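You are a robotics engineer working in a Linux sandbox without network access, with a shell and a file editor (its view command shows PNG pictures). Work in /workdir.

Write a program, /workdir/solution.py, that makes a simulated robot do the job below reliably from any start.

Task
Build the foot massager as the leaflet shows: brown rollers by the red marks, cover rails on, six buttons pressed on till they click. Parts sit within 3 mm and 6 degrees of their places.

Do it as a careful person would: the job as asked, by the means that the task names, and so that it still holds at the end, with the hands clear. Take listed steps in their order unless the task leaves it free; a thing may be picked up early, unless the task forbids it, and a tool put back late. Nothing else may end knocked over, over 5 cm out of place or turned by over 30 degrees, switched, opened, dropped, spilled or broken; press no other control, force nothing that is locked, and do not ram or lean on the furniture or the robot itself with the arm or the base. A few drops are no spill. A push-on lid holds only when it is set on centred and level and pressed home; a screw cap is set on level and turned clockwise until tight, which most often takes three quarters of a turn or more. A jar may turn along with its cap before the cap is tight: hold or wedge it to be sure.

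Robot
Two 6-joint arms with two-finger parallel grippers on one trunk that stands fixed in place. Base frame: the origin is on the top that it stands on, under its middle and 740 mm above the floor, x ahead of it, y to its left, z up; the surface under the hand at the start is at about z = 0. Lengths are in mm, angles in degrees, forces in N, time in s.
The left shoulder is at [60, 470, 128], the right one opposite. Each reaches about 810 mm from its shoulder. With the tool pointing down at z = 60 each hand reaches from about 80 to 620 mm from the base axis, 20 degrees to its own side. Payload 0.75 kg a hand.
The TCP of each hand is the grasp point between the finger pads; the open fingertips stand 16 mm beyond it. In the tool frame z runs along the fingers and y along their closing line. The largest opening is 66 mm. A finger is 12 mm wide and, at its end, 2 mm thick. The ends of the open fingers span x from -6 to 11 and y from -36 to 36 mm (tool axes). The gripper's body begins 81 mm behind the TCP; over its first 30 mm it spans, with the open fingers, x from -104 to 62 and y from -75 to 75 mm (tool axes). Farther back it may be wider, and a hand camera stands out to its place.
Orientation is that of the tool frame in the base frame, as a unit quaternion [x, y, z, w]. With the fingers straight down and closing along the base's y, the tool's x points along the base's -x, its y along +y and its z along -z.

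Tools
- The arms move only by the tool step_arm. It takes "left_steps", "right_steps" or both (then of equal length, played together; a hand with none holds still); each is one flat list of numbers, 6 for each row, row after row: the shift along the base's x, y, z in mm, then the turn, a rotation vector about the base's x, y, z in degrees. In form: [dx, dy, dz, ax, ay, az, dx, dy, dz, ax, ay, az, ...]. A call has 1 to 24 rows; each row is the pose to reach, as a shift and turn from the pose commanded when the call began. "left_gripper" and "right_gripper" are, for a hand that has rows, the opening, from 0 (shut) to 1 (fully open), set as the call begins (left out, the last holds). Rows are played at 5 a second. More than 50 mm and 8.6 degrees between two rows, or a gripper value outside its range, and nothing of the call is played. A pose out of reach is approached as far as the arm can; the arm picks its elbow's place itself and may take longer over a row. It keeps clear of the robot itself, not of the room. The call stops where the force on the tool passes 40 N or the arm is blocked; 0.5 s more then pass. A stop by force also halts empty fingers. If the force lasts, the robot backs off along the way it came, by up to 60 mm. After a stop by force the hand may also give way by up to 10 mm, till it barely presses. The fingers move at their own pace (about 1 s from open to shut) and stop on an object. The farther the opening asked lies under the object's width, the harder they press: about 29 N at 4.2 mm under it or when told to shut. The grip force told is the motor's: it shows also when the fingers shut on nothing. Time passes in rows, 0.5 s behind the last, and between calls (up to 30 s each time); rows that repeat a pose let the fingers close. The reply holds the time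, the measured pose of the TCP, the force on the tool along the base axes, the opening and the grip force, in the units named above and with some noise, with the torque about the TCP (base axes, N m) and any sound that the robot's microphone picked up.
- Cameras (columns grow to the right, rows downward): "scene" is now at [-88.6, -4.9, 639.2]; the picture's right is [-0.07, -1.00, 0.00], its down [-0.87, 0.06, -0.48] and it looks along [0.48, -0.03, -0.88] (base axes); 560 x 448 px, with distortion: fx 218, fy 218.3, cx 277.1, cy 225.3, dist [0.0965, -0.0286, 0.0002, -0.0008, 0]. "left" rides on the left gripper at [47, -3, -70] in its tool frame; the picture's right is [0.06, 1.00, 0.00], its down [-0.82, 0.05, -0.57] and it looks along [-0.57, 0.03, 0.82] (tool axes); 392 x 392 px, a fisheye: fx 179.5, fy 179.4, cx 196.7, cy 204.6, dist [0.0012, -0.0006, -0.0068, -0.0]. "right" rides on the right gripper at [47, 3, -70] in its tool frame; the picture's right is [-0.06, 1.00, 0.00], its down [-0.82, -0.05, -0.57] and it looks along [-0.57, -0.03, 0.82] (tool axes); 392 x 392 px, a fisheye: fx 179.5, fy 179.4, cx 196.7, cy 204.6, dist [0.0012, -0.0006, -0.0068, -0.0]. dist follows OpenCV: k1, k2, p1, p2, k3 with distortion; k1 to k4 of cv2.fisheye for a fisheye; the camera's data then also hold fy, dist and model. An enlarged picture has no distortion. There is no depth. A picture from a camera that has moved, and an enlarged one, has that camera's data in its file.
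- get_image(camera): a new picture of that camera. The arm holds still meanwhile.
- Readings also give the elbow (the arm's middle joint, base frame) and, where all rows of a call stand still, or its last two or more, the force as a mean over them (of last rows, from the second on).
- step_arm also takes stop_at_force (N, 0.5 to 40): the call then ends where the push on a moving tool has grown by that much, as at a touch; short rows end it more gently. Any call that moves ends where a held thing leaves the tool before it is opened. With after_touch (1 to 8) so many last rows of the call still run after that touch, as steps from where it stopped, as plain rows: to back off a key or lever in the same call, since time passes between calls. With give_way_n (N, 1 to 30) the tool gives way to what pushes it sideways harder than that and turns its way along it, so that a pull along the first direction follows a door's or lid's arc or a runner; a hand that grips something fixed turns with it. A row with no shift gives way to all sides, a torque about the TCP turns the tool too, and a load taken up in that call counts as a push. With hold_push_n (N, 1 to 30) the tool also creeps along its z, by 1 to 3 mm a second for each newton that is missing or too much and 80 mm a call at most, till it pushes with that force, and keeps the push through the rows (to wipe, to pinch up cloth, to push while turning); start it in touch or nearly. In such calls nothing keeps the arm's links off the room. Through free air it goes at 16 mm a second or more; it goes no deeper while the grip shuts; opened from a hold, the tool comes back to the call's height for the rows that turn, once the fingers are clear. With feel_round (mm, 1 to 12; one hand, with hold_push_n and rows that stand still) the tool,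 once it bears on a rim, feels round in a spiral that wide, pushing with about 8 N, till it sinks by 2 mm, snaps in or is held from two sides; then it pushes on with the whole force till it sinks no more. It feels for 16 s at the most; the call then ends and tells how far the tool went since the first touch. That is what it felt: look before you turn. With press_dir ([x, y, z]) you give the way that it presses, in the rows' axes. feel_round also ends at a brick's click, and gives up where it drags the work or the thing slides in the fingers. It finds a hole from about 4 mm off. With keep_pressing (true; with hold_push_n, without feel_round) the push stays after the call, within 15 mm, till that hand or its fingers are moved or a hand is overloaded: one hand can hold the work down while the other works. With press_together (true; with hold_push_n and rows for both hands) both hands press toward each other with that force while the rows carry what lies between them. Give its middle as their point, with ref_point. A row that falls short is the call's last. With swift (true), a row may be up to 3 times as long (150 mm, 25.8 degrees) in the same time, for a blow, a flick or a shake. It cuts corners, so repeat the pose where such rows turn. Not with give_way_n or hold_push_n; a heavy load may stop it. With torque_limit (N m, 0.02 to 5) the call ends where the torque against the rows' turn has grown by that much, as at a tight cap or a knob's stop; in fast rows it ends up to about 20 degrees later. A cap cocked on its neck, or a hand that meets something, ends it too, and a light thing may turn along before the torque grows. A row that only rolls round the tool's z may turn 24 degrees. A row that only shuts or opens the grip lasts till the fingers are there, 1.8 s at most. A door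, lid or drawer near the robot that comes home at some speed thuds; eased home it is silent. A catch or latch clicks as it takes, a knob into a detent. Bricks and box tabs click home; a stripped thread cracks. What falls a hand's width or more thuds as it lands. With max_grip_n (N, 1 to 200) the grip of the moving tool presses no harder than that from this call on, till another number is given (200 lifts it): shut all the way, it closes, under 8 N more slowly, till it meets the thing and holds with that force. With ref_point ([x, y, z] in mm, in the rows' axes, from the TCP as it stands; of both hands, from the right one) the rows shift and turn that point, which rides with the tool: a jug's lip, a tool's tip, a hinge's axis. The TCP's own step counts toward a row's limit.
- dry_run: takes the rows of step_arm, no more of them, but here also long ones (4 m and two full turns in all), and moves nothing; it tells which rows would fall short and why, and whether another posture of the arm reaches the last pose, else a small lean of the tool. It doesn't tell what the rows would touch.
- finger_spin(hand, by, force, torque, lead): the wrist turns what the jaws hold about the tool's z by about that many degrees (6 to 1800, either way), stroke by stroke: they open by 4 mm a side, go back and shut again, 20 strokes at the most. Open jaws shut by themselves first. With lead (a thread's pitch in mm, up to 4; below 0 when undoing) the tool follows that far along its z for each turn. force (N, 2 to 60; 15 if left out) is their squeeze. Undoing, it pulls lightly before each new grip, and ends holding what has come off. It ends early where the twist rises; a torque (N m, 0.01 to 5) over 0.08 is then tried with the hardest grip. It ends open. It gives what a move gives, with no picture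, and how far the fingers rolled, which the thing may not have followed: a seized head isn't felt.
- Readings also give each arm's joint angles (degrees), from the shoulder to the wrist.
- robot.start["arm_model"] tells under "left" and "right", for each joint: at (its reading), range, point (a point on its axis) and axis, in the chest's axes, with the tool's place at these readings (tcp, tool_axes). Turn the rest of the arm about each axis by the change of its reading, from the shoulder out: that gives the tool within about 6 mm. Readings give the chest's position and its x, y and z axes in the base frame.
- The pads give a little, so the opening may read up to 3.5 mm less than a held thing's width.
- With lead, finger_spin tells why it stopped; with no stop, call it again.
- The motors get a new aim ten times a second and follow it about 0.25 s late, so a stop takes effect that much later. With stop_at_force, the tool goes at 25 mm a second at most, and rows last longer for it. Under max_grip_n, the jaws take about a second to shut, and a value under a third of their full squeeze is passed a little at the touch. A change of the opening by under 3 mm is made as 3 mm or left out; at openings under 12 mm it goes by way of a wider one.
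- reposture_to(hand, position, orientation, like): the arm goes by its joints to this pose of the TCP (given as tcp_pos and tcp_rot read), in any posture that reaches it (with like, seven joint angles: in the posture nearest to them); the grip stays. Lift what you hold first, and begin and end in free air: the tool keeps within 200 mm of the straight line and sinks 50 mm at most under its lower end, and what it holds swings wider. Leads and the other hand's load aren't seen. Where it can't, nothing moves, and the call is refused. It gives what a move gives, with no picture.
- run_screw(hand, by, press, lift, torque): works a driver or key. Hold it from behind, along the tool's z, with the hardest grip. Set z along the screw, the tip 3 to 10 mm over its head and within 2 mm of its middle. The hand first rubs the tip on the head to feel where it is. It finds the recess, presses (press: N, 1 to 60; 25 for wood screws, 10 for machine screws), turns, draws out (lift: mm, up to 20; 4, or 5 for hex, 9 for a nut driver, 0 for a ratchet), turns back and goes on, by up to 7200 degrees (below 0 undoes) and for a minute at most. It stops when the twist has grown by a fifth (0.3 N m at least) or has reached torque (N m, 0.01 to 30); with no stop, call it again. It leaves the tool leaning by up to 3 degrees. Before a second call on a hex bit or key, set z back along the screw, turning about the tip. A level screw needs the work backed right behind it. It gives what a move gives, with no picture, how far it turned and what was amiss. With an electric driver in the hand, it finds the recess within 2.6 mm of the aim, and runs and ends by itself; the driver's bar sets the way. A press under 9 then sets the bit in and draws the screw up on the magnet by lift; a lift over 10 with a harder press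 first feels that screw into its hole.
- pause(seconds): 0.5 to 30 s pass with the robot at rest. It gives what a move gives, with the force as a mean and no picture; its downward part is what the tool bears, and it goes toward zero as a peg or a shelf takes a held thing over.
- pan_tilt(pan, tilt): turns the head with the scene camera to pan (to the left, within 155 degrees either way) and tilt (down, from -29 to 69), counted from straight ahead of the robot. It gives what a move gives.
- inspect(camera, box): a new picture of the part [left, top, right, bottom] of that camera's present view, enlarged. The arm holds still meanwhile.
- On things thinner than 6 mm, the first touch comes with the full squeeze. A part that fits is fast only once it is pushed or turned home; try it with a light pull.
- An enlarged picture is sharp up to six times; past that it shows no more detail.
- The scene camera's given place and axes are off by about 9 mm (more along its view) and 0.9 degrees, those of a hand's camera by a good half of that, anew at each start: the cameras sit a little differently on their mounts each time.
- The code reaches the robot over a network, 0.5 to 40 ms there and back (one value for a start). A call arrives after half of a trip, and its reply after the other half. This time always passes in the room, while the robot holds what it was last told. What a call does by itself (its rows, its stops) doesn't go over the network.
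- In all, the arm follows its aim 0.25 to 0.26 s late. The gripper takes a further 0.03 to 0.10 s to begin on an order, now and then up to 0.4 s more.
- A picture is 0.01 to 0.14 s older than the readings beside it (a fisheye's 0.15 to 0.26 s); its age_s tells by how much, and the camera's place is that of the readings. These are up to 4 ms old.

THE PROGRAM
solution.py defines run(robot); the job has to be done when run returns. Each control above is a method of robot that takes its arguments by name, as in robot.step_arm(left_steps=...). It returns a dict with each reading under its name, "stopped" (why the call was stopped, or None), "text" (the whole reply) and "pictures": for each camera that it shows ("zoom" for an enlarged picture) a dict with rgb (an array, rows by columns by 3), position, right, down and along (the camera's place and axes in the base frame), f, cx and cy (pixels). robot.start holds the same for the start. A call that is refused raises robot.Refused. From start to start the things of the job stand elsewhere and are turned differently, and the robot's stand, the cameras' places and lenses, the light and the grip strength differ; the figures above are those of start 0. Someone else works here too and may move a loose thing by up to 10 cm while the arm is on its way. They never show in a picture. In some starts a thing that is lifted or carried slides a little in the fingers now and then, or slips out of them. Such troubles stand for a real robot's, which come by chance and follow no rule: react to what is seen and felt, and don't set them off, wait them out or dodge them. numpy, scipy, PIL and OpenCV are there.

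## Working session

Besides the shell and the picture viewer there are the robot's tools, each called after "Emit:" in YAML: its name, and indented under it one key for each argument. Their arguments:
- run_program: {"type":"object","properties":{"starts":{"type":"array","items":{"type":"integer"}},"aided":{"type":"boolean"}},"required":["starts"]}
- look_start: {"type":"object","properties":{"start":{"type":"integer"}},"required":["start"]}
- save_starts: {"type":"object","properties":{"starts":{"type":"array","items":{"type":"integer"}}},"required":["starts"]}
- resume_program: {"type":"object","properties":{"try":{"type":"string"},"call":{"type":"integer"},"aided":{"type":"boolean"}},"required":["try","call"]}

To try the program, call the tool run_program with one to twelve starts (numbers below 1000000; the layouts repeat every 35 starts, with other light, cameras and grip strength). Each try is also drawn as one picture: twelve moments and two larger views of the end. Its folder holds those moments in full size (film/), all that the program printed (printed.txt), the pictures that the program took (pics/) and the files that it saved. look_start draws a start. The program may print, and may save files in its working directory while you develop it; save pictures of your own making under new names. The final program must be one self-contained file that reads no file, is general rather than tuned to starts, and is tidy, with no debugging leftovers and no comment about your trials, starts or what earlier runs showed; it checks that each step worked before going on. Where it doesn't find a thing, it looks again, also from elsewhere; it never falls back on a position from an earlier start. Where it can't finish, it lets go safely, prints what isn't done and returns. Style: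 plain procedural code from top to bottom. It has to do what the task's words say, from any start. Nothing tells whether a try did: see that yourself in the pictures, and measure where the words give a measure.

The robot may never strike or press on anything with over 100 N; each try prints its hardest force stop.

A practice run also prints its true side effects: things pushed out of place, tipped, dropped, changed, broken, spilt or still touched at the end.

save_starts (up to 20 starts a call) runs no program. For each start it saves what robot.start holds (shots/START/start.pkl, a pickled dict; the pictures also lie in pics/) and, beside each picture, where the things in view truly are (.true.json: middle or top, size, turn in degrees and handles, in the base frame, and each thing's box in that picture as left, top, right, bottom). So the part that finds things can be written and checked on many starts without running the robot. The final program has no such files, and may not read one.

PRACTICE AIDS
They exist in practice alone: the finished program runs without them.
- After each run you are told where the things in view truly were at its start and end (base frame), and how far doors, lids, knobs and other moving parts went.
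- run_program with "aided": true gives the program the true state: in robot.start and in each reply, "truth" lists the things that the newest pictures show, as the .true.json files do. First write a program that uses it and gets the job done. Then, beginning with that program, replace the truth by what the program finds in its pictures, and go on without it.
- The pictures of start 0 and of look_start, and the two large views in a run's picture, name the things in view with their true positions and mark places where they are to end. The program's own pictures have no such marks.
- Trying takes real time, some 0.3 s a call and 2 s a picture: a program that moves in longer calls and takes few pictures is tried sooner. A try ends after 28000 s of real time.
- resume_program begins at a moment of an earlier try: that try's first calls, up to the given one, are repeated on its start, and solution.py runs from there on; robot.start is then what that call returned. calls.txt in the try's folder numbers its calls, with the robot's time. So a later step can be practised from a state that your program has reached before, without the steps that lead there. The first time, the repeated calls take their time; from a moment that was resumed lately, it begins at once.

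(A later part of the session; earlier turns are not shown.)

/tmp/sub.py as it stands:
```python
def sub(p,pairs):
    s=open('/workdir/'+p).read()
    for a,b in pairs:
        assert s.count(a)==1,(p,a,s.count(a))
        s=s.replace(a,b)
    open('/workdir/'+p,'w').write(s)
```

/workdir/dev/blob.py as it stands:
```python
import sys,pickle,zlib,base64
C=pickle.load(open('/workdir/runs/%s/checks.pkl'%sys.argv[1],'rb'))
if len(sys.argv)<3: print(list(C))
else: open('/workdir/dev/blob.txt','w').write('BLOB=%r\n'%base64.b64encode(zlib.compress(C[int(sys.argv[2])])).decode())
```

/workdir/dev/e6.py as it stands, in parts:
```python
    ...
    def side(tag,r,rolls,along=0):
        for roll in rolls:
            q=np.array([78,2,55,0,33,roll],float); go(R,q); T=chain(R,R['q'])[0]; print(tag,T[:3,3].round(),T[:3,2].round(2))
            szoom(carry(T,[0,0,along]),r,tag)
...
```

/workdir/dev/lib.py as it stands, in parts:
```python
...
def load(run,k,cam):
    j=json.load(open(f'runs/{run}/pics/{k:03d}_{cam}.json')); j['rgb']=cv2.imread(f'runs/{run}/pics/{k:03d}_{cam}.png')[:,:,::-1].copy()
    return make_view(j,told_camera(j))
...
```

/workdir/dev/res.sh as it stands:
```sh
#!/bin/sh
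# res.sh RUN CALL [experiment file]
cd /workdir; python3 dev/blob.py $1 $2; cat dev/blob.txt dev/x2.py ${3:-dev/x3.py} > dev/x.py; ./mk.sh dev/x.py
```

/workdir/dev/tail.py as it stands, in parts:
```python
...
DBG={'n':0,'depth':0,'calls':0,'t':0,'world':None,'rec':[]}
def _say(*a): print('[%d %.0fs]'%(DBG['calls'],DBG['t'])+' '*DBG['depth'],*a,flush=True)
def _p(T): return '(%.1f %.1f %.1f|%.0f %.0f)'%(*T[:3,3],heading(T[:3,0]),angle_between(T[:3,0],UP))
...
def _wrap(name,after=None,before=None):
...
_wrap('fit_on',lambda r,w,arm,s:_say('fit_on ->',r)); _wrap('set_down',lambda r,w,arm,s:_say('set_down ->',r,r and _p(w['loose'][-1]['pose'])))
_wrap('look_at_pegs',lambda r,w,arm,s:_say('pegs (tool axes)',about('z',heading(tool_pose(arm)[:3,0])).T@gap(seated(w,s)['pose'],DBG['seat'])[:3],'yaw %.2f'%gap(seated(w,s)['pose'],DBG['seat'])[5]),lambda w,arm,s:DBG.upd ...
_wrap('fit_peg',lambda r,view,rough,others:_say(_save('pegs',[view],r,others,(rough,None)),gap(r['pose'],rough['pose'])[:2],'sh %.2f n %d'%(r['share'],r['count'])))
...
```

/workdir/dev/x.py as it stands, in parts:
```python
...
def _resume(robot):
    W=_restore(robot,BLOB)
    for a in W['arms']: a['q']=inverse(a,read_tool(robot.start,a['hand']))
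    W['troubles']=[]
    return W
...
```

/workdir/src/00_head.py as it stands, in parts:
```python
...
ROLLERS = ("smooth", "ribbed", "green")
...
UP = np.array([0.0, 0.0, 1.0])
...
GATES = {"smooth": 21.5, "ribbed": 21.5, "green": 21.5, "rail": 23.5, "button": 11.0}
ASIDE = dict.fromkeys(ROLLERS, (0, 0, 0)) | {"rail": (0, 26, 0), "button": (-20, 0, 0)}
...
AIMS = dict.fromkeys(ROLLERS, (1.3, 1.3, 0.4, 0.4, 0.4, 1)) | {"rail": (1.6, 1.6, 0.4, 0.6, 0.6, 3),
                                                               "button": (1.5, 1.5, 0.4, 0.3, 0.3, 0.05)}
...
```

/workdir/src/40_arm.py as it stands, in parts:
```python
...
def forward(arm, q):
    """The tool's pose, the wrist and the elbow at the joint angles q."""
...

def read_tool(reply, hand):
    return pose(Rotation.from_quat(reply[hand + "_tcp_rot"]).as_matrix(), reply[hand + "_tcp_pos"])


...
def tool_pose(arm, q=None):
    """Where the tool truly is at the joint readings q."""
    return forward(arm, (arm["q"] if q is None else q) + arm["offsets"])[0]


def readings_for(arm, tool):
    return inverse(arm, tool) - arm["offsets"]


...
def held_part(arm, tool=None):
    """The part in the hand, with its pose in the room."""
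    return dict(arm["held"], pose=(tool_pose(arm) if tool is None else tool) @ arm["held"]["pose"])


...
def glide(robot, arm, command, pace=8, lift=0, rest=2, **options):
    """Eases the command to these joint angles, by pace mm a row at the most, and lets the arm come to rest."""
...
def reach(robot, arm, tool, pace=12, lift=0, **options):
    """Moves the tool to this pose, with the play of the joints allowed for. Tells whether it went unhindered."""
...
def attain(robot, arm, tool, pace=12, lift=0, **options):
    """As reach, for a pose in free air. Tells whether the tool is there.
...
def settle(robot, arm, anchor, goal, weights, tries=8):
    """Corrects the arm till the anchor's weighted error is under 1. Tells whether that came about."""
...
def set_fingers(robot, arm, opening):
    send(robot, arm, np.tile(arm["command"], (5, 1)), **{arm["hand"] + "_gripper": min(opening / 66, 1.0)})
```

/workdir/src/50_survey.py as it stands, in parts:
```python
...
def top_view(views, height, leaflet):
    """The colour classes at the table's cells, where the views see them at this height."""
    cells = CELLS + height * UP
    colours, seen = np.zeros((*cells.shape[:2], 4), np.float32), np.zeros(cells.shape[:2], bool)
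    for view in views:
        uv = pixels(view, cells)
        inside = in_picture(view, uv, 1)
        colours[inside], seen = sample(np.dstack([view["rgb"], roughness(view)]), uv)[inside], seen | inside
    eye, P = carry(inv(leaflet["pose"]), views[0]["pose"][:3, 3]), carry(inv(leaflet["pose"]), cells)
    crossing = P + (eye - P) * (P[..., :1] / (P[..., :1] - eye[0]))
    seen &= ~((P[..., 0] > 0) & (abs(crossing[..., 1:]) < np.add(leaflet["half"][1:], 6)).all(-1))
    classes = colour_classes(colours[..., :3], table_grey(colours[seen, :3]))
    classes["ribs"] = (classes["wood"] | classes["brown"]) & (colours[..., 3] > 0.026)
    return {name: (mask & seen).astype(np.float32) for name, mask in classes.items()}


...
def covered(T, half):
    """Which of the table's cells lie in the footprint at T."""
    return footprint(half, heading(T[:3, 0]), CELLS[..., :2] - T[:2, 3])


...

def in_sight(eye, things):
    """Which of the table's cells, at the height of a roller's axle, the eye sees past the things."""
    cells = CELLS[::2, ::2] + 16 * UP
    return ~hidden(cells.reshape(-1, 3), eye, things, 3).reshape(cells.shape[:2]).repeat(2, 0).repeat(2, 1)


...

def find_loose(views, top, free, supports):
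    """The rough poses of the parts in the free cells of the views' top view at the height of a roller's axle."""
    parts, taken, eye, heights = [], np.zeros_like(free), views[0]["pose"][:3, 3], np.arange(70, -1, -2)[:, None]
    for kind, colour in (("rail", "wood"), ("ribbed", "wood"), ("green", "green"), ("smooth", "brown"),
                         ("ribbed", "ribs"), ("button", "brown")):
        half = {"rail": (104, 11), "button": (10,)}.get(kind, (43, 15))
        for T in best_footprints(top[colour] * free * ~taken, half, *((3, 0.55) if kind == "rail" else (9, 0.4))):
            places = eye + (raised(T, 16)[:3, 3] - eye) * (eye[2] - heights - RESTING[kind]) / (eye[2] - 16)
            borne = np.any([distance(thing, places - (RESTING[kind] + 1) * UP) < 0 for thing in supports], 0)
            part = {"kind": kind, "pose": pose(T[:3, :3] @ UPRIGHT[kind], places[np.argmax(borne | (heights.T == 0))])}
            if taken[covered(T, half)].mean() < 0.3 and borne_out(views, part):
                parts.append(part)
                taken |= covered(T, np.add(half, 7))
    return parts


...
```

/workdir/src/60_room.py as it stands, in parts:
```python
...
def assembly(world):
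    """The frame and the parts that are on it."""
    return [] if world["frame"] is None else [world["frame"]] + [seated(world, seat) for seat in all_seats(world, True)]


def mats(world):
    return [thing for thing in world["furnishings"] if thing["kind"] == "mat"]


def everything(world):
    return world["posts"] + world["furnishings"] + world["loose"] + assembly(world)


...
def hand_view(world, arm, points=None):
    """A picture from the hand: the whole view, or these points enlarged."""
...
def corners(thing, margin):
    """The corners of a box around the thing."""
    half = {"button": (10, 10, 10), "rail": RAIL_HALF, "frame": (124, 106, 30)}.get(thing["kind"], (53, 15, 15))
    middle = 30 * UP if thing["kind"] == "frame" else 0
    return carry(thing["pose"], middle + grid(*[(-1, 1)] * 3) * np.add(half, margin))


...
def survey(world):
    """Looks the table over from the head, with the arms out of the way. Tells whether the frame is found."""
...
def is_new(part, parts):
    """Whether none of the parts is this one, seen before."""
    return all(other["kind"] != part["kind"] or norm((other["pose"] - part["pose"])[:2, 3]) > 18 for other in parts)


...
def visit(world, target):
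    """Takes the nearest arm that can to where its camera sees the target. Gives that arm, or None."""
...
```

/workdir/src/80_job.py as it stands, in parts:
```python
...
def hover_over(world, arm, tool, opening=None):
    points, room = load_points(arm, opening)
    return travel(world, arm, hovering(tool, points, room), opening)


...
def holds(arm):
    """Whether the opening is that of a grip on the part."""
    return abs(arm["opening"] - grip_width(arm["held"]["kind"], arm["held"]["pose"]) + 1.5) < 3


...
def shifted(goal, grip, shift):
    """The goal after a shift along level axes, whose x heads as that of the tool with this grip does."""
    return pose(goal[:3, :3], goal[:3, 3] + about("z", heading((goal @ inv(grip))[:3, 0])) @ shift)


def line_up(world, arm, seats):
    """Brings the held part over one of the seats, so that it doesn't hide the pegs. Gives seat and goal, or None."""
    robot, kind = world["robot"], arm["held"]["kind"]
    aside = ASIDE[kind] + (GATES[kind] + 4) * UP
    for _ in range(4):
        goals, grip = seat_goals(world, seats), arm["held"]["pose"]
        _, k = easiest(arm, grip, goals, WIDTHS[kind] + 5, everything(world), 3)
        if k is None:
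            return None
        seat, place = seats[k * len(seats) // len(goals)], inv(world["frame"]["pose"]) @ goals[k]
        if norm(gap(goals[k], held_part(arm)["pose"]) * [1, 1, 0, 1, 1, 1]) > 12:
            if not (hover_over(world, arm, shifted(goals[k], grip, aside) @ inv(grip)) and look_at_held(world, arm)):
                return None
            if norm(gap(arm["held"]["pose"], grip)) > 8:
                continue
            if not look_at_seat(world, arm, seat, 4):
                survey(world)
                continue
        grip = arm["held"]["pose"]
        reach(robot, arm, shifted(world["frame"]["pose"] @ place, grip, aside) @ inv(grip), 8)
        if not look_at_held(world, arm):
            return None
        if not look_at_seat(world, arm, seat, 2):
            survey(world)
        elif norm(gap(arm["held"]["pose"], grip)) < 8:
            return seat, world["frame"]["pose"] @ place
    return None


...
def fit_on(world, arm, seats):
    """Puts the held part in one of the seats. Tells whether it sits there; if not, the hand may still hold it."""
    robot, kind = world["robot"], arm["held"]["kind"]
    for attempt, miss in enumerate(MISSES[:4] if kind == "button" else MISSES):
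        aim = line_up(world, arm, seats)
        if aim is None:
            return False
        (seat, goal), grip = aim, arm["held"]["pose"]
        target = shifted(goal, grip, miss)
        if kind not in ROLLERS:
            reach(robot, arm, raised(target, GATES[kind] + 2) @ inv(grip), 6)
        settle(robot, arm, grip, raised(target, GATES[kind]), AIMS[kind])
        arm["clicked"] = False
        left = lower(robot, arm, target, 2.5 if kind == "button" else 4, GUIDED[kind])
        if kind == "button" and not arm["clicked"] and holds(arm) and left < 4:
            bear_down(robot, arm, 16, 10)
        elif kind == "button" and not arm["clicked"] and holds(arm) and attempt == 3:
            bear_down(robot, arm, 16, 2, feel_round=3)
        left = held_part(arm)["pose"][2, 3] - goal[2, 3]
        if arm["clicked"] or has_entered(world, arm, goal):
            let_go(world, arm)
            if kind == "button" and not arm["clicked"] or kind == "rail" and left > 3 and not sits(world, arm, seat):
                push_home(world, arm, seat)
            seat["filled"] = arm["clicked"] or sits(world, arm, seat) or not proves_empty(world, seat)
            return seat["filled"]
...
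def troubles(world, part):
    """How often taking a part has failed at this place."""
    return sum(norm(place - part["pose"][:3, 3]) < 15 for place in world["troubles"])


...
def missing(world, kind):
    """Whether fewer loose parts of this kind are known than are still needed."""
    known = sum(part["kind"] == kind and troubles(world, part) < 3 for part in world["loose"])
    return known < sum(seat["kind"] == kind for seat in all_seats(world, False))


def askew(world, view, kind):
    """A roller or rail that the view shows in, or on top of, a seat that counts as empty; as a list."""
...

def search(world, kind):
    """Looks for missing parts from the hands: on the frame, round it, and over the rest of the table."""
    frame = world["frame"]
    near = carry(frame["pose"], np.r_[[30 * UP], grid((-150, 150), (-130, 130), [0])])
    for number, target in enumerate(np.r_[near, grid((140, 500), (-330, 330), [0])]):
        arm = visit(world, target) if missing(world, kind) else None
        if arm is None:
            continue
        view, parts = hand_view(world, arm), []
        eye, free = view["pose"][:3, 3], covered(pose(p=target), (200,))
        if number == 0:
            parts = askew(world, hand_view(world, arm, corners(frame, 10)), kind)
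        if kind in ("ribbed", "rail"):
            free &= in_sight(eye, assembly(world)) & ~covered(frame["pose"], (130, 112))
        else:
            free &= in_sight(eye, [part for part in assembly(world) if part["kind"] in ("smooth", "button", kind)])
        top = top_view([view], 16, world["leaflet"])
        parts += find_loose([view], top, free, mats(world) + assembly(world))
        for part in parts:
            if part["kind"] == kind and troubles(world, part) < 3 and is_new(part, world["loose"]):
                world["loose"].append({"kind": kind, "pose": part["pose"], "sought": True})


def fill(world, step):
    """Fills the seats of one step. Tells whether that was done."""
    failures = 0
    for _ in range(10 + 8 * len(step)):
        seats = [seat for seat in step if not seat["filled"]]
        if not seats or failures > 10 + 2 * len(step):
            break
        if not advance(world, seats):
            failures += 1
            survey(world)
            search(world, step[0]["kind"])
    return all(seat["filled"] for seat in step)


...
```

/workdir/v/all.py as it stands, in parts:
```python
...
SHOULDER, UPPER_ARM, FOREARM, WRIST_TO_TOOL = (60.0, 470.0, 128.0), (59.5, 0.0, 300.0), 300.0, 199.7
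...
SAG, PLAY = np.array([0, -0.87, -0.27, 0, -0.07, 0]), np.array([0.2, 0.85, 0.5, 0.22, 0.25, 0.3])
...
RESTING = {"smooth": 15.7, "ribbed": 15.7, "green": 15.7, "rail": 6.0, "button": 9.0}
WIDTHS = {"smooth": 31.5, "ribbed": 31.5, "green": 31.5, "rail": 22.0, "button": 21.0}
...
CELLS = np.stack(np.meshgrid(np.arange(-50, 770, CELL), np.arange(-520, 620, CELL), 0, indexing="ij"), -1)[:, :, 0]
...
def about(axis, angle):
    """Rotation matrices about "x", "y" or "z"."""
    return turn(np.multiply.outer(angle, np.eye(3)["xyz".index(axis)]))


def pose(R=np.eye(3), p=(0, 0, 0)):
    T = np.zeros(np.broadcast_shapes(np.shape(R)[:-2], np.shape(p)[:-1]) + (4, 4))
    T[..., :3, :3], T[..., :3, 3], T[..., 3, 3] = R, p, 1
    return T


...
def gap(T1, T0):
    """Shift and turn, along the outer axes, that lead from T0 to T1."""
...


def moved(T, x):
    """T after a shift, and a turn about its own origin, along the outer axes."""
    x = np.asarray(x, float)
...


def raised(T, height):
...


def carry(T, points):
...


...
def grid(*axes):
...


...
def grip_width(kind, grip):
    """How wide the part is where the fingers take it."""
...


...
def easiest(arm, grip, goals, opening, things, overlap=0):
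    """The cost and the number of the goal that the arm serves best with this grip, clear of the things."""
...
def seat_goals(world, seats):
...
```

```bash
cd /workdir && cat > dev/l1.py <<'E'
import sys,pickle,numpy as np
sys.path.insert(0,'dev')
from lib import *
np.set_printoptions(suppress=True,linewidth=200,precision=1)
run,a,b=sys.argv[1],int(sys.argv[2]),int(sys.argv[3])
L=pickle.load(open(f'runs/{run}/lags.pkl','rb')); rec,W=pickle.load(open(f'runs/{run}/log.pkl','rb'))
arms={x['hand']:x for x in W['arms']}
for c,h,cmd,q,f,tq,held,st,k,way,op in L:
    if a<=c<=b:
        arm=arms[h]; T=tool_pose(arm,q); C=tool_pose(arm,cmd-SAG)
        print(c,h[0],'tool',T[:3,3],'cmd-tool',gap(C,T)[:3],'lag',cmd-q-SAG,'F',f,op,st and st[:30] or '',k or '')
E
python3 dev/l1.py 029_start153 634 668; head -20 dev/lib.py
```

```text
634 l tool [373.4 405.7 109. ] cmd-tool [3.3 0.4 4.2] lag [ 0.3 -0.2 -0.7 -0.1  0.3 -0.2] F [ 0.6 -0.1 -3.9] 20.8  
635 l tool [434.4  -1.1 106.8] cmd-tool [-1.5 -1.1 -3.1] lag [-0.1 -0.3  1.2 -0.2 -1.  -0.3] F [-7.5  9.1 -2.5] 20.8  
644 l tool [433.5  -0.2  73. ] cmd-tool [-0.9 -0.2 12. ] lag [-0.1 -2.1  1.8 -0.1 -1.2  0.4] F [ 8.1 -9.1  0.3] 20.8  
653 l tool [422.1   8.8  71.2] cmd-tool [-14.6  -7.4  11.5] lag [-1.4 -1.8  1.2 -0.6 -0.  -0.8] F [ 14.1 -11.2  -1. ] 20.8  
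654 l tool [422.2   9.4  70.5] cmd-tool [-15.3  -7.4   0.6] lag [-1.5 -0.6  1.  -0.3  0.  -0.9] F [ 7.9 -4.6  2. ] 20.8  
655 l tool [422.   10.2  68.8] cmd-tool [-15.1  -8.1  -0.7] lag [-1.5 -0.4  1.  -0.5 -0.2 -0.8] F [-0.3  5.2 -1.8] 20.8  
656 l tool [422.1  10.3  68.4] cmd-tool [-15.3  -8.2  -3.2] lag [-1.6 -0.3  1.2 -0.3 -0.5 -0.8] F [ 6.6 -3.1  2.7] 20.8  
657 l tool [422.1  10.3  66.9] cmd-tool [-15.4  -8.1  -4.6] lag [-1.6 -0.1  1.1 -0.3 -0.4 -0.9] F [ 5.3 -1.4  2.2] 20.8  
658 l tool [422.1  10.   65.4] cmd-tool [-15.4  -7.8  -6.1] lag [-1.6  0.   1.1 -0.1 -0.4 -1. ] F [ 5.8 -1.4  3.4] 20.8  
659 l tool [422.  11.  60.] cmd-tool [-15.4  -8.7  -3.7] lag [-1.6  0.1  0.4 -0.2  0.2 -1. ] F [ 8.3 -3.9  2.9] 20.8  
660 l tool [422.   10.9  59.5] cmd-tool [-15.5  -8.5  -6.1] lag [-1.6  0.3  0.5 -0.2  0.1 -0.9] F [ 5.2 -0.6  3.1] 20.8  
661 l tool [422.2  11.   55.8] cmd-tool [-15.8  -8.6  -5.3] lag [-1.7  0.4  0.2 -0.2  0.4 -1. ] F [ 6.4 -1.9  3.2] 20.8  
662 l tool [421.9  10.8  54.8] cmd-tool [-15.6  -8.3  -6.5] lag [-1.6  0.4  0.5 -0.2  0.1 -0.7] F [ 4.7 -0.1  4.1] 20.8  
663 l tool [421.9  10.8  54.7] cmd-tool [-15.6  -8.3  -7.9] lag [-1.7  0.4  0.6 -0.1 -0.1 -0.7] F [1.2 4.8 3.6] 20.8  
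664 l tool [422.3  10.7  52.8] cmd-tool [-16.1  -8.2  -7.3] lag [-1.7  0.1  1.1 -0.1 -0.5 -0.7] F [-0.5  6.2  5.8] 20.8  
668 l tool [421.2   9.8  77.8] cmd-tool [ 1.1 -0.5 14.9] lag [ 0.1 -1.9  0.9 -0.2 -0.9  0.3] F [-0.   0.5 -3.3] 20.8  
import sys,glob,pickle,time; sys.path.insert(0,'/workdir')
from tools import *
import os
exec(compile(''.join(open(f).read() for f in sorted(glob.glob('/workdir/src/*.py'))),'/workdir/v/all.py','exec'))
open('/workdir/v/all.py','w').write(''.join(open(f).read() for f in sorted(glob.glob('/workdir/src/*.py'))))
np.set_printoptions(suppress=True,linewidth=200,precision=2)
def draw(view,things,scale=2,others=(),col=(0,255,0),im=None,gamma=.8):
    if im is None: im=cv2.resize((255*(bgr(view)/255)**gamma).astype(np.uint8),None,fx=scale,fy=scale,interpolation=cv2.INTER_CUBIC)
    for t in things:
        P,D=visible_edges(view,t,others)
        for u,v in pixels(view,carry(t['pose'],P)):
            cv2.circle(im,(int(((u+.5)*scale-.5)*16),int(((v+.5)*scale-.5)*16)),11,col,-1,cv2.LINE_AA,4)
    return im
def load(run,k,cam):
    j=json.load(open(f'runs/{run}/pics/{k:03d}_{cam}.json')); j['rgb']=cv2.imread(f'runs/{run}/pics/{k:03d}_{cam}.png')[:,:,::-1].copy()
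    return make_view(j,told_camera(j))
def surveys(run):
    names=[os.path.basename(f)[:-5] for f in glob.glob(f'runs/{run}/pics/*.json')]
    return sorted(k for n in names for k in [int(n.split('_')[0])] if n.endswith('scene') and all(f'{k+i:03d}_zoom' in names for i in (1,2,3,4,5)))
def world_at(run,k):
```

```bash
cd /workdir && ls runs/021_start39 | grep -v jpg; cat > dev/l2.py <<'E'
import sys,pickle,glob,numpy as np
sys.path.insert(0,'dev')
from lib import *
np.set_printoptions(suppress=True,linewidth=200,precision=2)
rows=[]
for run in sorted(glob.glob('runs/021_*')):
    L=pickle.load(open(run+'/lags.pkl','rb')); dead=set(); prev={}
    for x in L:
        c,h,cmd,q,f,tq,held,st,k=x[:9]
        if st or 'hold_push_n' in k: dead.add(h)
        if h in dead: continue
        arm={'shoulder':np.multiply(SHOULDER,[1,1 if h=='left' else -1,1])}
        T,w,e=forward(arm,q)
        if h in prev and T[2,3]>65: rows.append((*(cmd-q),*(cmd-prev[h]),*q,norm((w-arm['shoulder'])[:2]),norm((e-arm['shoulder'])[:2]),norm((T[:3,3]-arm['shoulder'])[:2]),*f))
        prev[h]=cmd
R=np.array(rows); print(R.shape)
for j in range(6):
    print('joint',j)
    for lo,hi in ((0,300),(300,380),(380,450),(450,520),(520,580),(580,700)):
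        m=(R[:,20]>=lo)&(R[:,20]<hi); s=''
        for sg in(-1,1):
            mm=m&(R[:,6+j]*sg>2.5); s+=' | %+d n%3d %5.2f sd %.2f'%(sg,mm.sum(),np.median(R[mm,j]) if mm.any() else 0,R[mm,j].std() if mm.any() else 0)
        print('  ',lo,hi,s)
E
python3 dev/l2.py
```

```text
calls.txt
checks.pkl
film
film.png
lags.pkl
log.pkl
pics
printed.txt
solution.py
(907, 24)
joint 0
   0 300  | -1 n 44 -0.37 sd 1.12 | +1 n 52  0.20 sd 0.30
   300 380  | -1 n 14 -0.01 sd 0.20 | +1 n 26  0.20 sd 0.28
   380 450  | -1 n 23 -0.06 sd 0.16 | +1 n 21  0.08 sd 0.19
   450 520  | -1 n 26 -0.14 sd 0.22 | +1 n 33  0.13 sd 0.17
   520 580  | -1 n 27 -0.21 sd 0.17 | +1 n 25  0.05 sd 0.20
   580 700  | -1 n  6 -0.12 sd 0.06 | +1 n  2  0.10 sd 0.05
joint 1
   0 300  | -1 n 94 -0.99 sd 0.40 | +1 n 26 -0.16 sd 0.25
   300 380  | -1 n 43 -1.50 sd 0.31 | +1 n 34 -0.34 sd 0.26
   380 450  | -1 n 42 -1.72 sd 0.36 | +1 n 31 -0.39 sd 0.25
   450 520  | -1 n 29 -1.90 sd 0.38 | +1 n 43 -0.51 sd 0.28
   520 580  | -1 n 11 -2.43 sd 0.30 | +1 n 45 -0.62 sd 0.47
   580 700  | -1 n  2 -1.75 sd 0.10 | +1 n 13 -0.58 sd 0.54
joint 2
   0 300  | -1 n 33 -0.64 sd 0.23 | +1 n 86  0.24 sd 0.48
   300 380  | -1 n 52 -0.68 sd 0.32 | +1 n 27  0.13 sd 0.25
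   380 450  | -1 n 62 -0.61 sd 0.43 | +1 n 22  0.14 sd 0.40
   450 520  | -1 n 74 -0.66 sd 0.54 | +1 n 28  0.19 sd 0.50
   520 580  | -1 n 67 -0.29 sd 1.40 | +1 n 12  0.57 sd 0.53
   580 700  | -1 n 17 -0.92 sd 0.91 | +1 n  3  0.32 sd 0.22
joint 3
   0 300  | -1 n 27 -0.10 sd 0.23 | +1 n 21  0.16 sd 0.26
   300 380  | -1 n 17 -0.22 sd 0.20 | +1 n  9  0.03 sd 0.29
   380 450  | -1 n 13 -0.11 sd 0.16 | +1 n  9  0.17 sd 0.19
   450 520  | -1 n 20 -0.09 sd 0.30 | +1 n 17  0.26 sd 0.29
   520 580  | -1 n 18 -0.07 sd 0.30 | +1 n 20  0.35 sd 0.43
   580 700  | -1 n  7 -0.12 sd 0.30 | +1 n  4  0.21 sd 0.14
joint 4
   0 300  | -1 n 27 -0.46 sd 0.38 | +1 n 90  0.07 sd 0.41
   300 380  | -1 n 31 -0.16 sd 0.38 | +1 n 48  0.16 sd 0.31
   380 450  | -1 n 40 -0.26 sd 0.38 | +1 n 49  0.06 sd 0.49
   450 520  | -1 n 35 -0.23 sd 0.49 | +1 n 70  0.05 sd 0.45
   520 580  | -1 n 25 -0.48 sd 0.57 | +1 n 50 -0.17 sd 0.81
   580 700  | -1 n  6  0.34 sd 0.75 | +1 n 16  0.04 sd 0.43
joint 5
   0 300  | -1 n 57 -0.19 sd 0.42 | +1 n 44 -0.08 sd 1.09
   300 380  | -1 n 24 -0.29 sd 0.26 | +1 n 28  0.08 sd 0.48
   380 450  | -1 n 23 -0.14 sd 0.40 | +1 n 26  0.17 sd 0.26
   450 520  | -1 n 17 -0.35 sd 0.27 | +1 n 47  0.07 sd 0.36
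   520 580  | -1 n 19 -0.31 sd 0.18 | +1 n 36  0.05 sd 0.32
   580 700  | -1 n  5 -0.34 sd 0.30 | +1 n  5 -0.05 sd 0.20
```

```bash
cd /workdir && cat >> dev/l2.py <<'E'
print()
Q=R[:,12:18]; arm={'shoulder':np.zeros(3)}
T,w,e=forward(arm,Q); out=about('z',Q[:,0])[:,:,0]
re,rw,rt=[(p*out).sum(1)/1000 for p in (e,w,T[:,:3,3])]; rx=(T[:,:3,0]*out).sum(1)
def fit(j,cols,names):
    m=(abs(R[:,6+j])>2.5)&(Q[:,2]>32); s=np.sign(R[:,6+j]); A=np.stack([np.broadcast_to(c(s),s.shape) for c in cols],1)[m]; b=R[m,j]
    x=least_squares(lambda x:A@x-b,np.zeros(A.shape[1]),loss='soft_l1',f_scale=.2).x
    print(j,dict(zip(names,x.round(2).tolist())),'mad sd %.2f'%(1.48*np.median(abs(A@x-b))),m.sum())
fit(1,[lambda s:1,lambda s:s],'1 s'.split())
fit(1,[lambda s:1,lambda s:rt,lambda s:s,lambda s:s*rt],'1 rt s s*rt'.split())
fit(1,[lambda s:1,lambda s:rw,lambda s:s,lambda s:s*rw],'1 rw s s*rw'.split())
fit(1,[lambda s:rw,lambda s:s,lambda s:s*rw],'rw s s*rw'.split())
fit(1,[lambda s:1,lambda s:re,lambda s:rw,lambda s:rt,lambda s:s,lambda s:s*rw],'1 re rw rt s s*rw'.split())
fit(2,[lambda s:1,lambda s:s],'1 s'.split())
fit(2,[lambda s:1,lambda s:rw-re,lambda s:rt-rw,lambda s:s,lambda s:s*(rt-re)],'1 fore tool s s*'.split())
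fit(4,[lambda s:1,lambda s:s],'1 s'.split())
fit(4,[lambda s:1,lambda s:rt-rw,lambda s:rx,lambda s:s],'1 tool x s'.split())
for j in (0,3,5): fit(j,[lambda s:1,lambda s:s],'1 s'.split())
E
python3 dev/l2.py | tail -12; grep -n "SAG\|PLAY" src/*.py
```

```text
1 {'1': -0.91, 's': 0.5} mad sd 0.42 408
1 {'1': 0.01, 'rt': -2.56, 's': 0.16, 's*rt': 1.18} mad sd 0.27 408
1 {'1': 0.12, 'rw': -2.86, 's': 0.2, 's*rw': 1.14} mad sd 0.27 408
1 {'rw': -2.56, 's': 0.15, 's*rw': 1.24} mad sd 0.27 408
1 {'1': 0.08, 're': -0.09, 'rw': -1.93, 'rt': -0.79, 's': 0.18, 's*rw': 1.17} mad sd 0.27 408
2 {'1': -0.22, 's': 0.41} mad sd 0.43 478
2 {'1': -2.19, 'fore': 6.95, 'tool': -0.94, 's': 0.22, 's*': 0.7} mad sd 0.41 478
4 {'1': -0.11, 's': 0.16} mad sd 0.36 482
4 {'1': -0.09, 'tool': -1.52, 'x': 0.05, 's': 0.16} mad sd 0.36 482
0 {'1': -0.02, 's': 0.15} mad sd 0.21 297
3 {'1': 0.03, 's': 0.15} mad sd 0.24 179
5 {'1': -0.09, 's': 0.15} mad sd 0.32 328
src/00_head.py:24:SAG, PLAY = np.array([0, -0.87, -0.27, 0, -0.07, 0]), np.array([0.2, 0.85, 0.5, 0.22, 0.25, 0.3])
src/40_arm.py:34:    arm["command"] = arm["q"] + SAG
src/40_arm.py:74:            arm["command"] = arm["q"] + SAG
src/40_arm.py:103:    reply = glide(robot, arm, q + SAG + 0.7 * PLAY * arm["way"], pace, lift, **options)
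src/40_arm.py:114:        arm["command"] = arm["q"] + SAG + np.clip(arm["command"] - arm["q"] - SAG, -1.2 * PLAY - 0.1, 1.2 * PLAY + 0.1)
src/40_arm.py:127:    return glide(robot, arm, arm["command"] + 0.8 * step + turns_back * arm["way"] * PLAY, 3)
src/40_arm.py:144:    glide(robot, arm, arm["q"] + SAG + np.clip(arm["command"] - arm["q"] - SAG, -PLAY, PLAY) / 2, 6, rest=1)
src/40_arm.py:154:        glide(robot, arm, readings_for(arm, raised(tool_pose(arm), 3)) + SAG, 6)
src/40_arm.py:155:        arm["command"] = arm["q"] + SAG
```

```bash
cd /workdir && f() { awk -F'[][ ]+' -v a=$2 -v b=$3 '$2>=a && $2<=b' runs/$1/printed.txt | grep "take ->\|settle\|lower\|press\|entered\|fit_on\|STOPPED\|attain\|held\|TAKE" | sed 's/  */ /g; s/\[ /[/g; s/ [0-9]*s\]/]/; s/(tool axes) //' | cut -c1-120; echo; }; f 029_start148 300 400; f 029_start164 585 640; f 029_start159 465 490;  f 029_start159 525 560; f 029_start148 600 616
```

```text
[300] settle True [-0.1 -0.3 0.56 -0.16 -0.24 0.09]
[303] held True (3.8 0.6 4.3|180 89) open 29.7
[303] take -> ('left', 'direct', 'cost 0.1', 'tilt 0', 'open', 29.7)
[306] held True (3.8 0.6 4.3|180 90) open 29.7
[311] held True (3.8 0.6 4.3|180 90) open 29.7
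[321] settle False [0.75 -0.11 -0.24 0.5 0.22 -0.19]
[331] lower [0.73 -0.78 1.85 -0.71 -0.6 -0. ] [-2.16 2.62 10.85] tool [-0.93 0.53]
[333] held True (5.2 0.6 -1.2|-180 100) open 27.9
[333] entered False [-0.73 -0.29 7.39 -3.5 -10.13 -0.27]
[337] held False (5.2 0.6 -1.2|-180 100) open 26.9
[337] fit_on -> False
[340] held False (5.2 0.6 -1.2|-180 100) open 26.9
[341] lower [-0.15 -1.68 8.78 -0.13 -0.28 -0.16] [-0.04 -1.03 1.33] tool [-1.38 0.97]
[352] TAKE ribbed (112.6 122.6 15.7|117 90)
[359] settle True [0.13 0.75 0.68 -0.36 -0.33 -0.04]
[362] held True (3.1 0.8 4.3|180 90) open 29.5
[362] take -> ('left', 'direct', 'cost 0.1', 'tilt 0', 'open', 29.5)
[365] held True (3.0 0.6 4.1|180 90) open 29.5
[370] held True (3.0 0.7 4.3|180 90) open 29.5
[380] settle False [0.82 0.49 1.04 -0.2 -0.22 -0.11]
[386] lower [-0.54 -0.22 9.8 -0.79 -0.52 -0.22] [-3.51 3.22 9.22] tool [0.45 0.38]
[388] held True (3.3 0.7 3.9|180 96) open 29.5
[388] entered False [-0.84 -0.19 10.15 -2.63 -6.56 0. ]
[392] held True (3.5 0.7 3.6|180 99) open 29.5
[399] settle True [-0.18 -0.05 -0.18 -1.08 -2.05 -0.04]

[585] held True (-42.3 -0.1 13.7|-180 86) open 20.8
[594] held True (-41.4 0.2 17.6|180 81) open 20.8
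[607] settle True [0.25 -0.07 1.2 0. -0.05 0.19]
[614] lower [2.88 1.83 15.68 -1.38 1.63 0.61] [-0.13 -4.08 14.33] tool [-3.02 -1.58]
[618] held True (-33.5 -0.1 32.0|-178 66) open 22.1
[618] entered False [-3.11 0.67 0.52 -6.25 17.04 -1.27]
[624] held True (-39.8 -0.8 26.4|-179 71) open 21.0
[628] held True (-39.8 -0.9 26.3|-179 71) open 21.0
[637] held True (-39.8 -0.8 26.2|-179 72) open 21.0

[471] held True (-41.1 -0.2 11.4|-179 90) open 21.1
[476] settle False [14.15 -7.94 -9.72 -1.44 -0. -0.49]
[482] lower [14.67 -6.15 9.64 -0.99 -1.25 -0.78] [5.67 1.76 11.47] tool [3.38 15.55]
[485] held True (-41.1 0.3 10.8|180 91) open 21.1
[485] entered False [14.12 -6.07 10.16 -0.31 -1.39 -0.05]

[530] fit_on -> True
[530] TAKE rail (342.0 373.3 6.0|165 90)
[541] settle True [0.3 0.27 0.48 0.16 0.05 -0.18]
[546] held True (48.6 -0.0 15.9|180 95) open 21.1
[546] take -> ('left', 'direct', 'cost 7.2', 'tilt 5', 'open', 21.1)
[546] fit_on -> False
[552] held True (47.9 0.4 16.3|180 95) open 21.1
[556] lower [0.27 -0.87 -0.14 -0.4 0.19 -0.26] [-0.21 -0.17 1.16] tool [-0.87 -0.27]
[559] TAKE rail (150.7 58.5 6.0|-90 90)

[600] held True (-42.7 0.6 9.5|180 91) open 20.9
[600] entered True [-0.26 0.94 1.08 0.79 -0.71 -0.05]
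[607] fit_on -> True
[607] TAKE rail (358.9 -285.9 14.0|0 90)
[614] take -> None
```

```bash
cd /workdir && python3 - <<'E'
import sys; sys.path.insert(0,'/tmp')
from sub import sub
sub('src/00_head.py',[('''SAG, PLAY = np.array([0, -0.87, -0.27, 0, -0.07, 0]), np.array([0.2, 0.85, 0.5, 0.22, 0.25, 0.3])
''','''SAG, SAG_PER_METRE = np.array([0, 0, -0.25, 0, -0.09, 0]), np.array([0, -2.56, 0, 0, 0, 0])
PLAY, PLAY_PER_METRE = np.array([0.2, 0.25, 0.55, 0.22, 0.25, 0.3]), np.array([0, 1.6, 0, 0, 0, 0])
''')])
sub('src/40_arm.py',[('''def read_tool(reply, hand):''','''def slack(arm, q):
    """The command that bears the arm's weight at the joint angles q, and the play of the joints to either side."""
    stretch = norm((forward(arm, q)[0][:3, 3] - arm["shoulder"])[:2]) / 1000
    return q + SAG + SAG_PER_METRE * stretch, PLAY + PLAY_PER_METRE * stretch


def read_tool(reply, hand):'''),
('''    arm["command"] = arm["q"] + SAG
    return arm
''','''    arm["command"] = slack(arm, arm["q"])[0]
    return arm
'''),
('''            arm["command"] = arm["q"] + SAG
            break
''','''            arm["command"] = slack(arm, arm["q"])[0]
            break
'''),
('''    reply = glide(robot, arm, q + SAG + 0.7 * PLAY * arm["way"], pace, lift, **options)
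    return not reply["stopped"]
''','''    borne, play = slack(arm, q)
    return not glide(robot, arm, borne + 0.7 * play * arm["way"], pace, lift, **options)["stopped"]
'''),
('''        arm["command"] = arm["q"] + SAG + np.clip(arm["command"] - arm["q"] - SAG, -1.2 * PLAY - 0.1, 1.2 * PLAY + 0.1)
''','''        borne, play = slack(arm, arm["q"])
        arm["command"] = np.clip(arm["command"], borne - 1.2 * play - 0.1, borne + 1.2 * play + 0.1)
'''),
('''turns_back * arm["way"] * PLAY, 3)''','''turns_back * arm["way"] * slack(arm, arm["q"])[1], 3)'''),
('''    glide(robot, arm, arm["q"] + SAG + np.clip(arm["command"] - arm["q"] - SAG, -PLAY, PLAY) / 2, 6, rest=1)
''','''    borne, play = slack(arm, arm["q"])
    glide(robot, arm, borne + np.clip(arm["command"] - borne, -play, play) / 2, 6, rest=1)
'''),
('''        glide(robot, arm, readings_for(arm, raised(tool_pose(arm), 3)) + SAG, 6)
        arm["command"] = arm["q"] + SAG
''','''        glide(robot, arm, slack(arm, readings_for(arm, raised(tool_pose(arm), 3)))[0], 6)
        arm["command"] = slack(arm, arm["q"])[0]
''')])
sub('src/80_job.py',[('''    return abs(arm["opening"] - grip_width(arm["held"]["kind"], arm["held"]["pose"]) + 1.5) < 3
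''','''    width = grip_width(arm["held"]["kind"], arm["held"]["pose"])
    return abs(arm["opening"] - width + 1.5) < max(3, width / 7)
'''),
('''    aside = ASIDE[kind] + (GATES[kind] + 4) * UP
''','''    aside = ASIDE[kind] + (GATES[kind] + 7) * UP
'''),
('''        if kind not in ROLLERS:
            reach(robot, arm, raised(target, GATES[kind] + 2) @ inv(grip), 6)
        settle(robot, arm, grip, raised(target, GATES[kind]), AIMS[kind])
        arm["clicked"] = False
''','''        if kind not in ROLLERS:
            attain(robot, arm, raised(target, GATES[kind] + 5) @ inv(grip), 6)
        settle(robot, arm, grip, raised(target, GATES[kind]), AIMS[kind])
        if norm(gap(target, held_part(arm)["pose"])[:2]) > 3:
            attain(robot, arm, raised(tool_pose(arm), 12), 5)
            continue
        arm["clicked"] = False
'''),
('''        reach(robot, arm, shifted(world["frame"]["pose"] @ place, grip, aside) @ inv(grip), 8)
''','''        attain(robot, arm, shifted(world["frame"]["pose"] @ place, grip, aside) @ inv(grip), 8)
''')])
E
grep -n "SAG\|PLAY" dev/tail.py dev/x2.py; cat dev/x2.py; awk 'length>120{print FILENAME": "FNR}' src/*.py
```

```text
def _resume(robot):
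    W=_restore(robot,BLOB)
    for a in W['arms']: a['q']=inverse(a,read_tool(robot.start,a['hand']))
    W['troubles']=[]
    return W
```

```bash
cd /workdir && for r in runs/021_* runs/024_* runs/026_* runs/029_*; do python3 - $r <<'E'
import sys,pickle,re,numpy as np
sys.path.insert(0,'dev')
run=sys.argv[1]
L=pickle.load(open(run+'/lags.pkl','rb')); t={int(l.split()[0]):float(l.split()[1]) for l in open(run+'/calls.txt') if l[0].isdigit()}
g={}; out=[]
for i,x in enumerate(L):
    c,h,cmd,q,f,tq,held,st,k=x[:9]
    if held and h not in g: g[h]=(t.get(c-1,0),i)
    if not held: g.pop(h,None)
    if st and 'left the tool' in st and h in g: out.append('%s +%.0fs move %d'%(held,t[c]-g[h][0],i-g[h][1]))
print(run[5:],out)
E
done
```

```text
021_start39 ['rail +2s move 0', 'rail +5s move 1']
021_start43 ['smooth +2s move 0', 'green +2s move 0']
021_start47 []
021_start54 []
021_start61 ['button +12s move 2']
021_start67 []
024_start48 []
024_start59 ['ribbed +5s move 1']
024_start66 ['button +14s move 3']
024_start89 []
026_start101 []
026_start124 []
026_start83 []
026_start94 []
029_start148 []
029_start153 []
029_start159 []
029_start164 ['smooth +2s move 0', 'ribbed +3s move 0']
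```

```bash
cd /workdir && python3 - <<'E'
import sys; sys.path.insert(0,'/tmp')
from sub import sub
sub('src/50_survey.py',[('''    classes["ribs"] = (classes["wood"] | classes["brown"]) & (colours[..., 3] > 0.026)
''','''    classes["ribs"] = (classes["wood"] | classes["brown"]) & (colours[..., 3] > 0.026)
    classes["plain"] = classes["wood"] & ~classes["ribs"]
'''),
('''("ribbed", "ribs"), ("button", "brown")):''','''("rail", "plain"), ("ribbed", "ribs"), ("button", "brown")):''')])
E
cat > dev/x4.py <<'E'
RNG=np.random.default_rng(SEED)
def _drop(world,arm,seats):
    kind=arm['held']['kind']
    n=DBG.setdefault('ups',{}); n[kind]=n.get(kind,0)+1
    if n[kind] not in DROPS.get(kind,()): return
    goals,grip=seat_goals(world,seats),arm['held']['pose']
    _,k=easiest(arm,grip,goals,WIDTHS[kind]+5,everything(world),3)
    if k is None: return
    T=moved(goals[k],[0,0,0,0,0,RNG.uniform(-35,35)]); T[:2,3]=(0.4*T[:2,3]+0.6*world['frame']['pose'][:2,3])+RNG.uniform(-40,40,2)
    hover_over(world,arm,T@inv(grip)); _say('NOTE drop',kind,_p(held_part(arm)['pose']))
    set_fingers(world['robot'],arm,55); set_fingers(world['robot'],arm,0)
_wrap('line_up',None,_drop)
def experiment(robot):
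    W=_resume(robot); survey(W)
    for step in W['steps'][:LAST]:
        ok=fill(W,step); print(ok)
        if not ok: break
E
python3 dev/blob.py 029_start159; python3 dev/blob.py 029_start153
```

```text
[53, 90, 133, 172, 215, 260, 300, 341, 386, 439, 530, 559, 631, 674, 720, 759, 805, 834, 877]
[53, 89, 131, 175, 220, 263, 309, 353, 407, 492, 620, 726, 769, 811, 853, 903, 954]
```

```bash
cd /workdir && python3 - <<'E'
import sys; sys.path.insert(0,'/tmp')
from sub import sub
sub('src/50_survey.py',[('''def in_sight(eye, things):
    """Which of the table's cells, at the height of a roller's axle, the eye sees past the things."""
    cells = CELLS[::2, ::2] + 16 * UP
''','''def in_sight(eye, things, height=16):
    """Which of the table's cells, at this height, the eye sees past the things."""
    cells = CELLS[::2, ::2] + height * UP
'''),
('''def find_loose(views, top, free, supports):
    """The rough poses of the parts in the free cells of the views' top view at the height of a roller's axle."""
''','''def find_loose(views, top, free, supports, height=16):
    """The rough poses of the parts in the free cells of the views' top view at this height."""
'''),
('''(raised(T, 16)[:3, 3] - eye) * (eye[2] - heights - RESTING[kind]) / (eye[2] - 16)''',
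 '''(raised(T, height)[:3, 3] - eye) * (eye[2] - heights - RESTING[kind]) / (eye[2] - height)''')])
s=open('src/80_job.py').read()
a=s.index('def search(world, kind):'); b=s.index('def fill(world, step):')
s=s[:a]+'''def lying_on_frame(world, arm, kind):
    """The loose parts that the hand's camera sees on the frame."""
    frame, view = world["frame"], hand_view(world, arm)
    top, eye = top_view([view], 45, world["leaflet"]), view["pose"][:3, 3]
    alike_in_colour = [part for part in assembly(world) if part["kind"] in ("smooth", "button", kind)]
    free = covered(frame["pose"], (170, 150)) & in_sight(eye, alike_in_colour, 45)
    top["wood"] *= 0
    return (askew(world, hand_view(world, arm, corners(frame, 10)), kind)
            + find_loose([view], top, free, assembly(world), 45))


def lying_on_table(world, arm, middle):
    """The loose parts that the hand's camera sees on the table round this point."""
    view = hand_view(world, arm)
    free = covered(pose(p=middle), (200,)) & ~covered(world["frame"]["pose"], (130, 112))
    free &= in_sight(view["pose"][:3, 3], assembly(world))
    return find_loose([view], top_view([view], 16, world["leaflet"]), free, mats(world))


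def search(world, kind):
    """Looks for missing parts from the hands: on the frame, round it, and over the rest of the table."""
    near = np.r_[grid([0, -55, 55], [0], [30]), grid((-150, 150), (-130, 130), [0])]
    for target in np.r_[carry(world["frame"]["pose"], near), grid((140, 500), (-330, 330), [0])]:
        arm = visit(world, target) if missing(world, kind) else None
        if arm is None:
            continue
        for part in lying_on_frame(world, arm, kind) if target[2] > 15 else lying_on_table(world, arm, target):
            if part["kind"] == kind and troubles(world, part) < 3 and is_new(part, world["loose"]):
                world["loose"].append({"kind": kind, "pose": part["pose"], "sought": True})


'''+s[b:]
open('src/80_job.py','w').write(s)
E
(echo "SEED=1; DROPS={'ribbed':(1,4,6),'green':(2,),'smooth':(2,)}; LAST=4"; cat dev/x4.py) > /tmp/x4.py; dev/res.sh 029_start159 53 /tmp/x4.py
```

```text
(no output)
```

Emit:
resume_program:
  try: "029_start159"
  call: 53

```text
start 159: the program ran to its end; ended at 1978 s after 637 calls; force stops 0; side effects: none; picture: runs/030_start159/film.png
truly, at the start (base frame, mm): roller frame middle [333.0, 2.0, 29.0], turned -10.0 degrees; smooth foot roller middle [378.0, 210.0, 23.0], turned -90.0 degrees; ribbed foot roller middle [246.0, 210.0, 23.0], turned -90.0 degrees; knobbed foot roller middle [444.0, 211.0, 23.0], turned -90.0 degrees; ribbed foot roller middle [312.0, 210.0, 23.0], turned -90.0 degrees; smooth foot roller middle [323.0, -250.0, 23.0], turned -90.0 degrees; ribbed foot roller middle [455.0, -250.0, 23.0], turned -90.0 degrees; knobbed foot roller middle [178.0, -238.0, 20.0], turned 13.0 degrees; ribbed foot roller middle [389.0, -250.0, 23.0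], turned -90.0 degrees; cover rail middle [343.0, 291.0, 14.0], turned -90.0 degrees; cover rail middle [334.0, 365.0, 13.0], turned -107.0 degrees; cover rail middle [355.0, -331.0, 14.0], turned -90.0 degrees; wooden button middle [162.0, -389.0, 9.0], turned -14.0 degrees; wooden button middle [256.0, -435.0, 9.0], turned -162.0 degrees; wooden button middle [330.0, -383.0, 17.0], turned -90.0 degrees; wooden button middle [368.0, -411.0, 12.0], turned -148.0 degrees
truly, at the end (base frame, mm): roller frame middle [332.0, 0.0, 29.0], turned -11.0 degrees; smooth foot roller middle [374.0, -79.0, 31.0], turned 169.0 degrees; ribbed foot roller middle [246.0, 210.0, 23.0], turned -90.0 degrees; knobbed foot roller middle [444.0, 211.0, 23.0], turned -90.0 degrees; ribbed foot roller middle [423.0, 25.0, 38.0], turned 86.0 degrees; smooth foot roller middle [264.0, -57.0, 31.0], turned -11.0 degrees; ribbed foot roller middle [366.0, -3.0, 42.0], turned -155.0 degrees; knobbed foot roller middle [178.0, -238.0, 20.0], turned 13.0 degrees; ribbed foot roller middle [359.0, -39.0, 41.0], turned 25.0 degrees; cover rail middle [343.0, 291.0, 14.0], turned -90.0 degrees; cover rail middle [334.0, 365.0, 13.0], turned -107.0 degrees; cover rail middle [355.0, -331.0, 14.0], turned -90.0 degrees; wooden button middle [162.0, -389.0, 9.0], turned -14.0 degrees; wooden button middle [256.0, -435.0, 9.0], turned -162.0 degrees; wooden button middle [330.0, -383.0, 17.0], turned -90.0 degrees; wooden button middle [368.0, -411.0, 12.0], turned -147.0 degrees
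                                                                                                                                                                                                                                                                                                                                                                                                                                                                                                                                                                                                                                                                                                                                                                                                                                                                                                                                                                                                                                                                                                                                                                                                                                                                                                                                                                                                                                                                                                                                                                                                                                                                                                                                                                                                                                                                                                                                                                                                                                                                                                                                                                                                                                                                                                                                                                                                                        
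left: ['ribbed', 'ribbed', 'green', 'green', 'ribbed', 'ribbed', 'rail', 'rail', 'rail', 'button', 'button', 'button', 'button', 'button', 'button'] real 1766 s, cpu 1154
```

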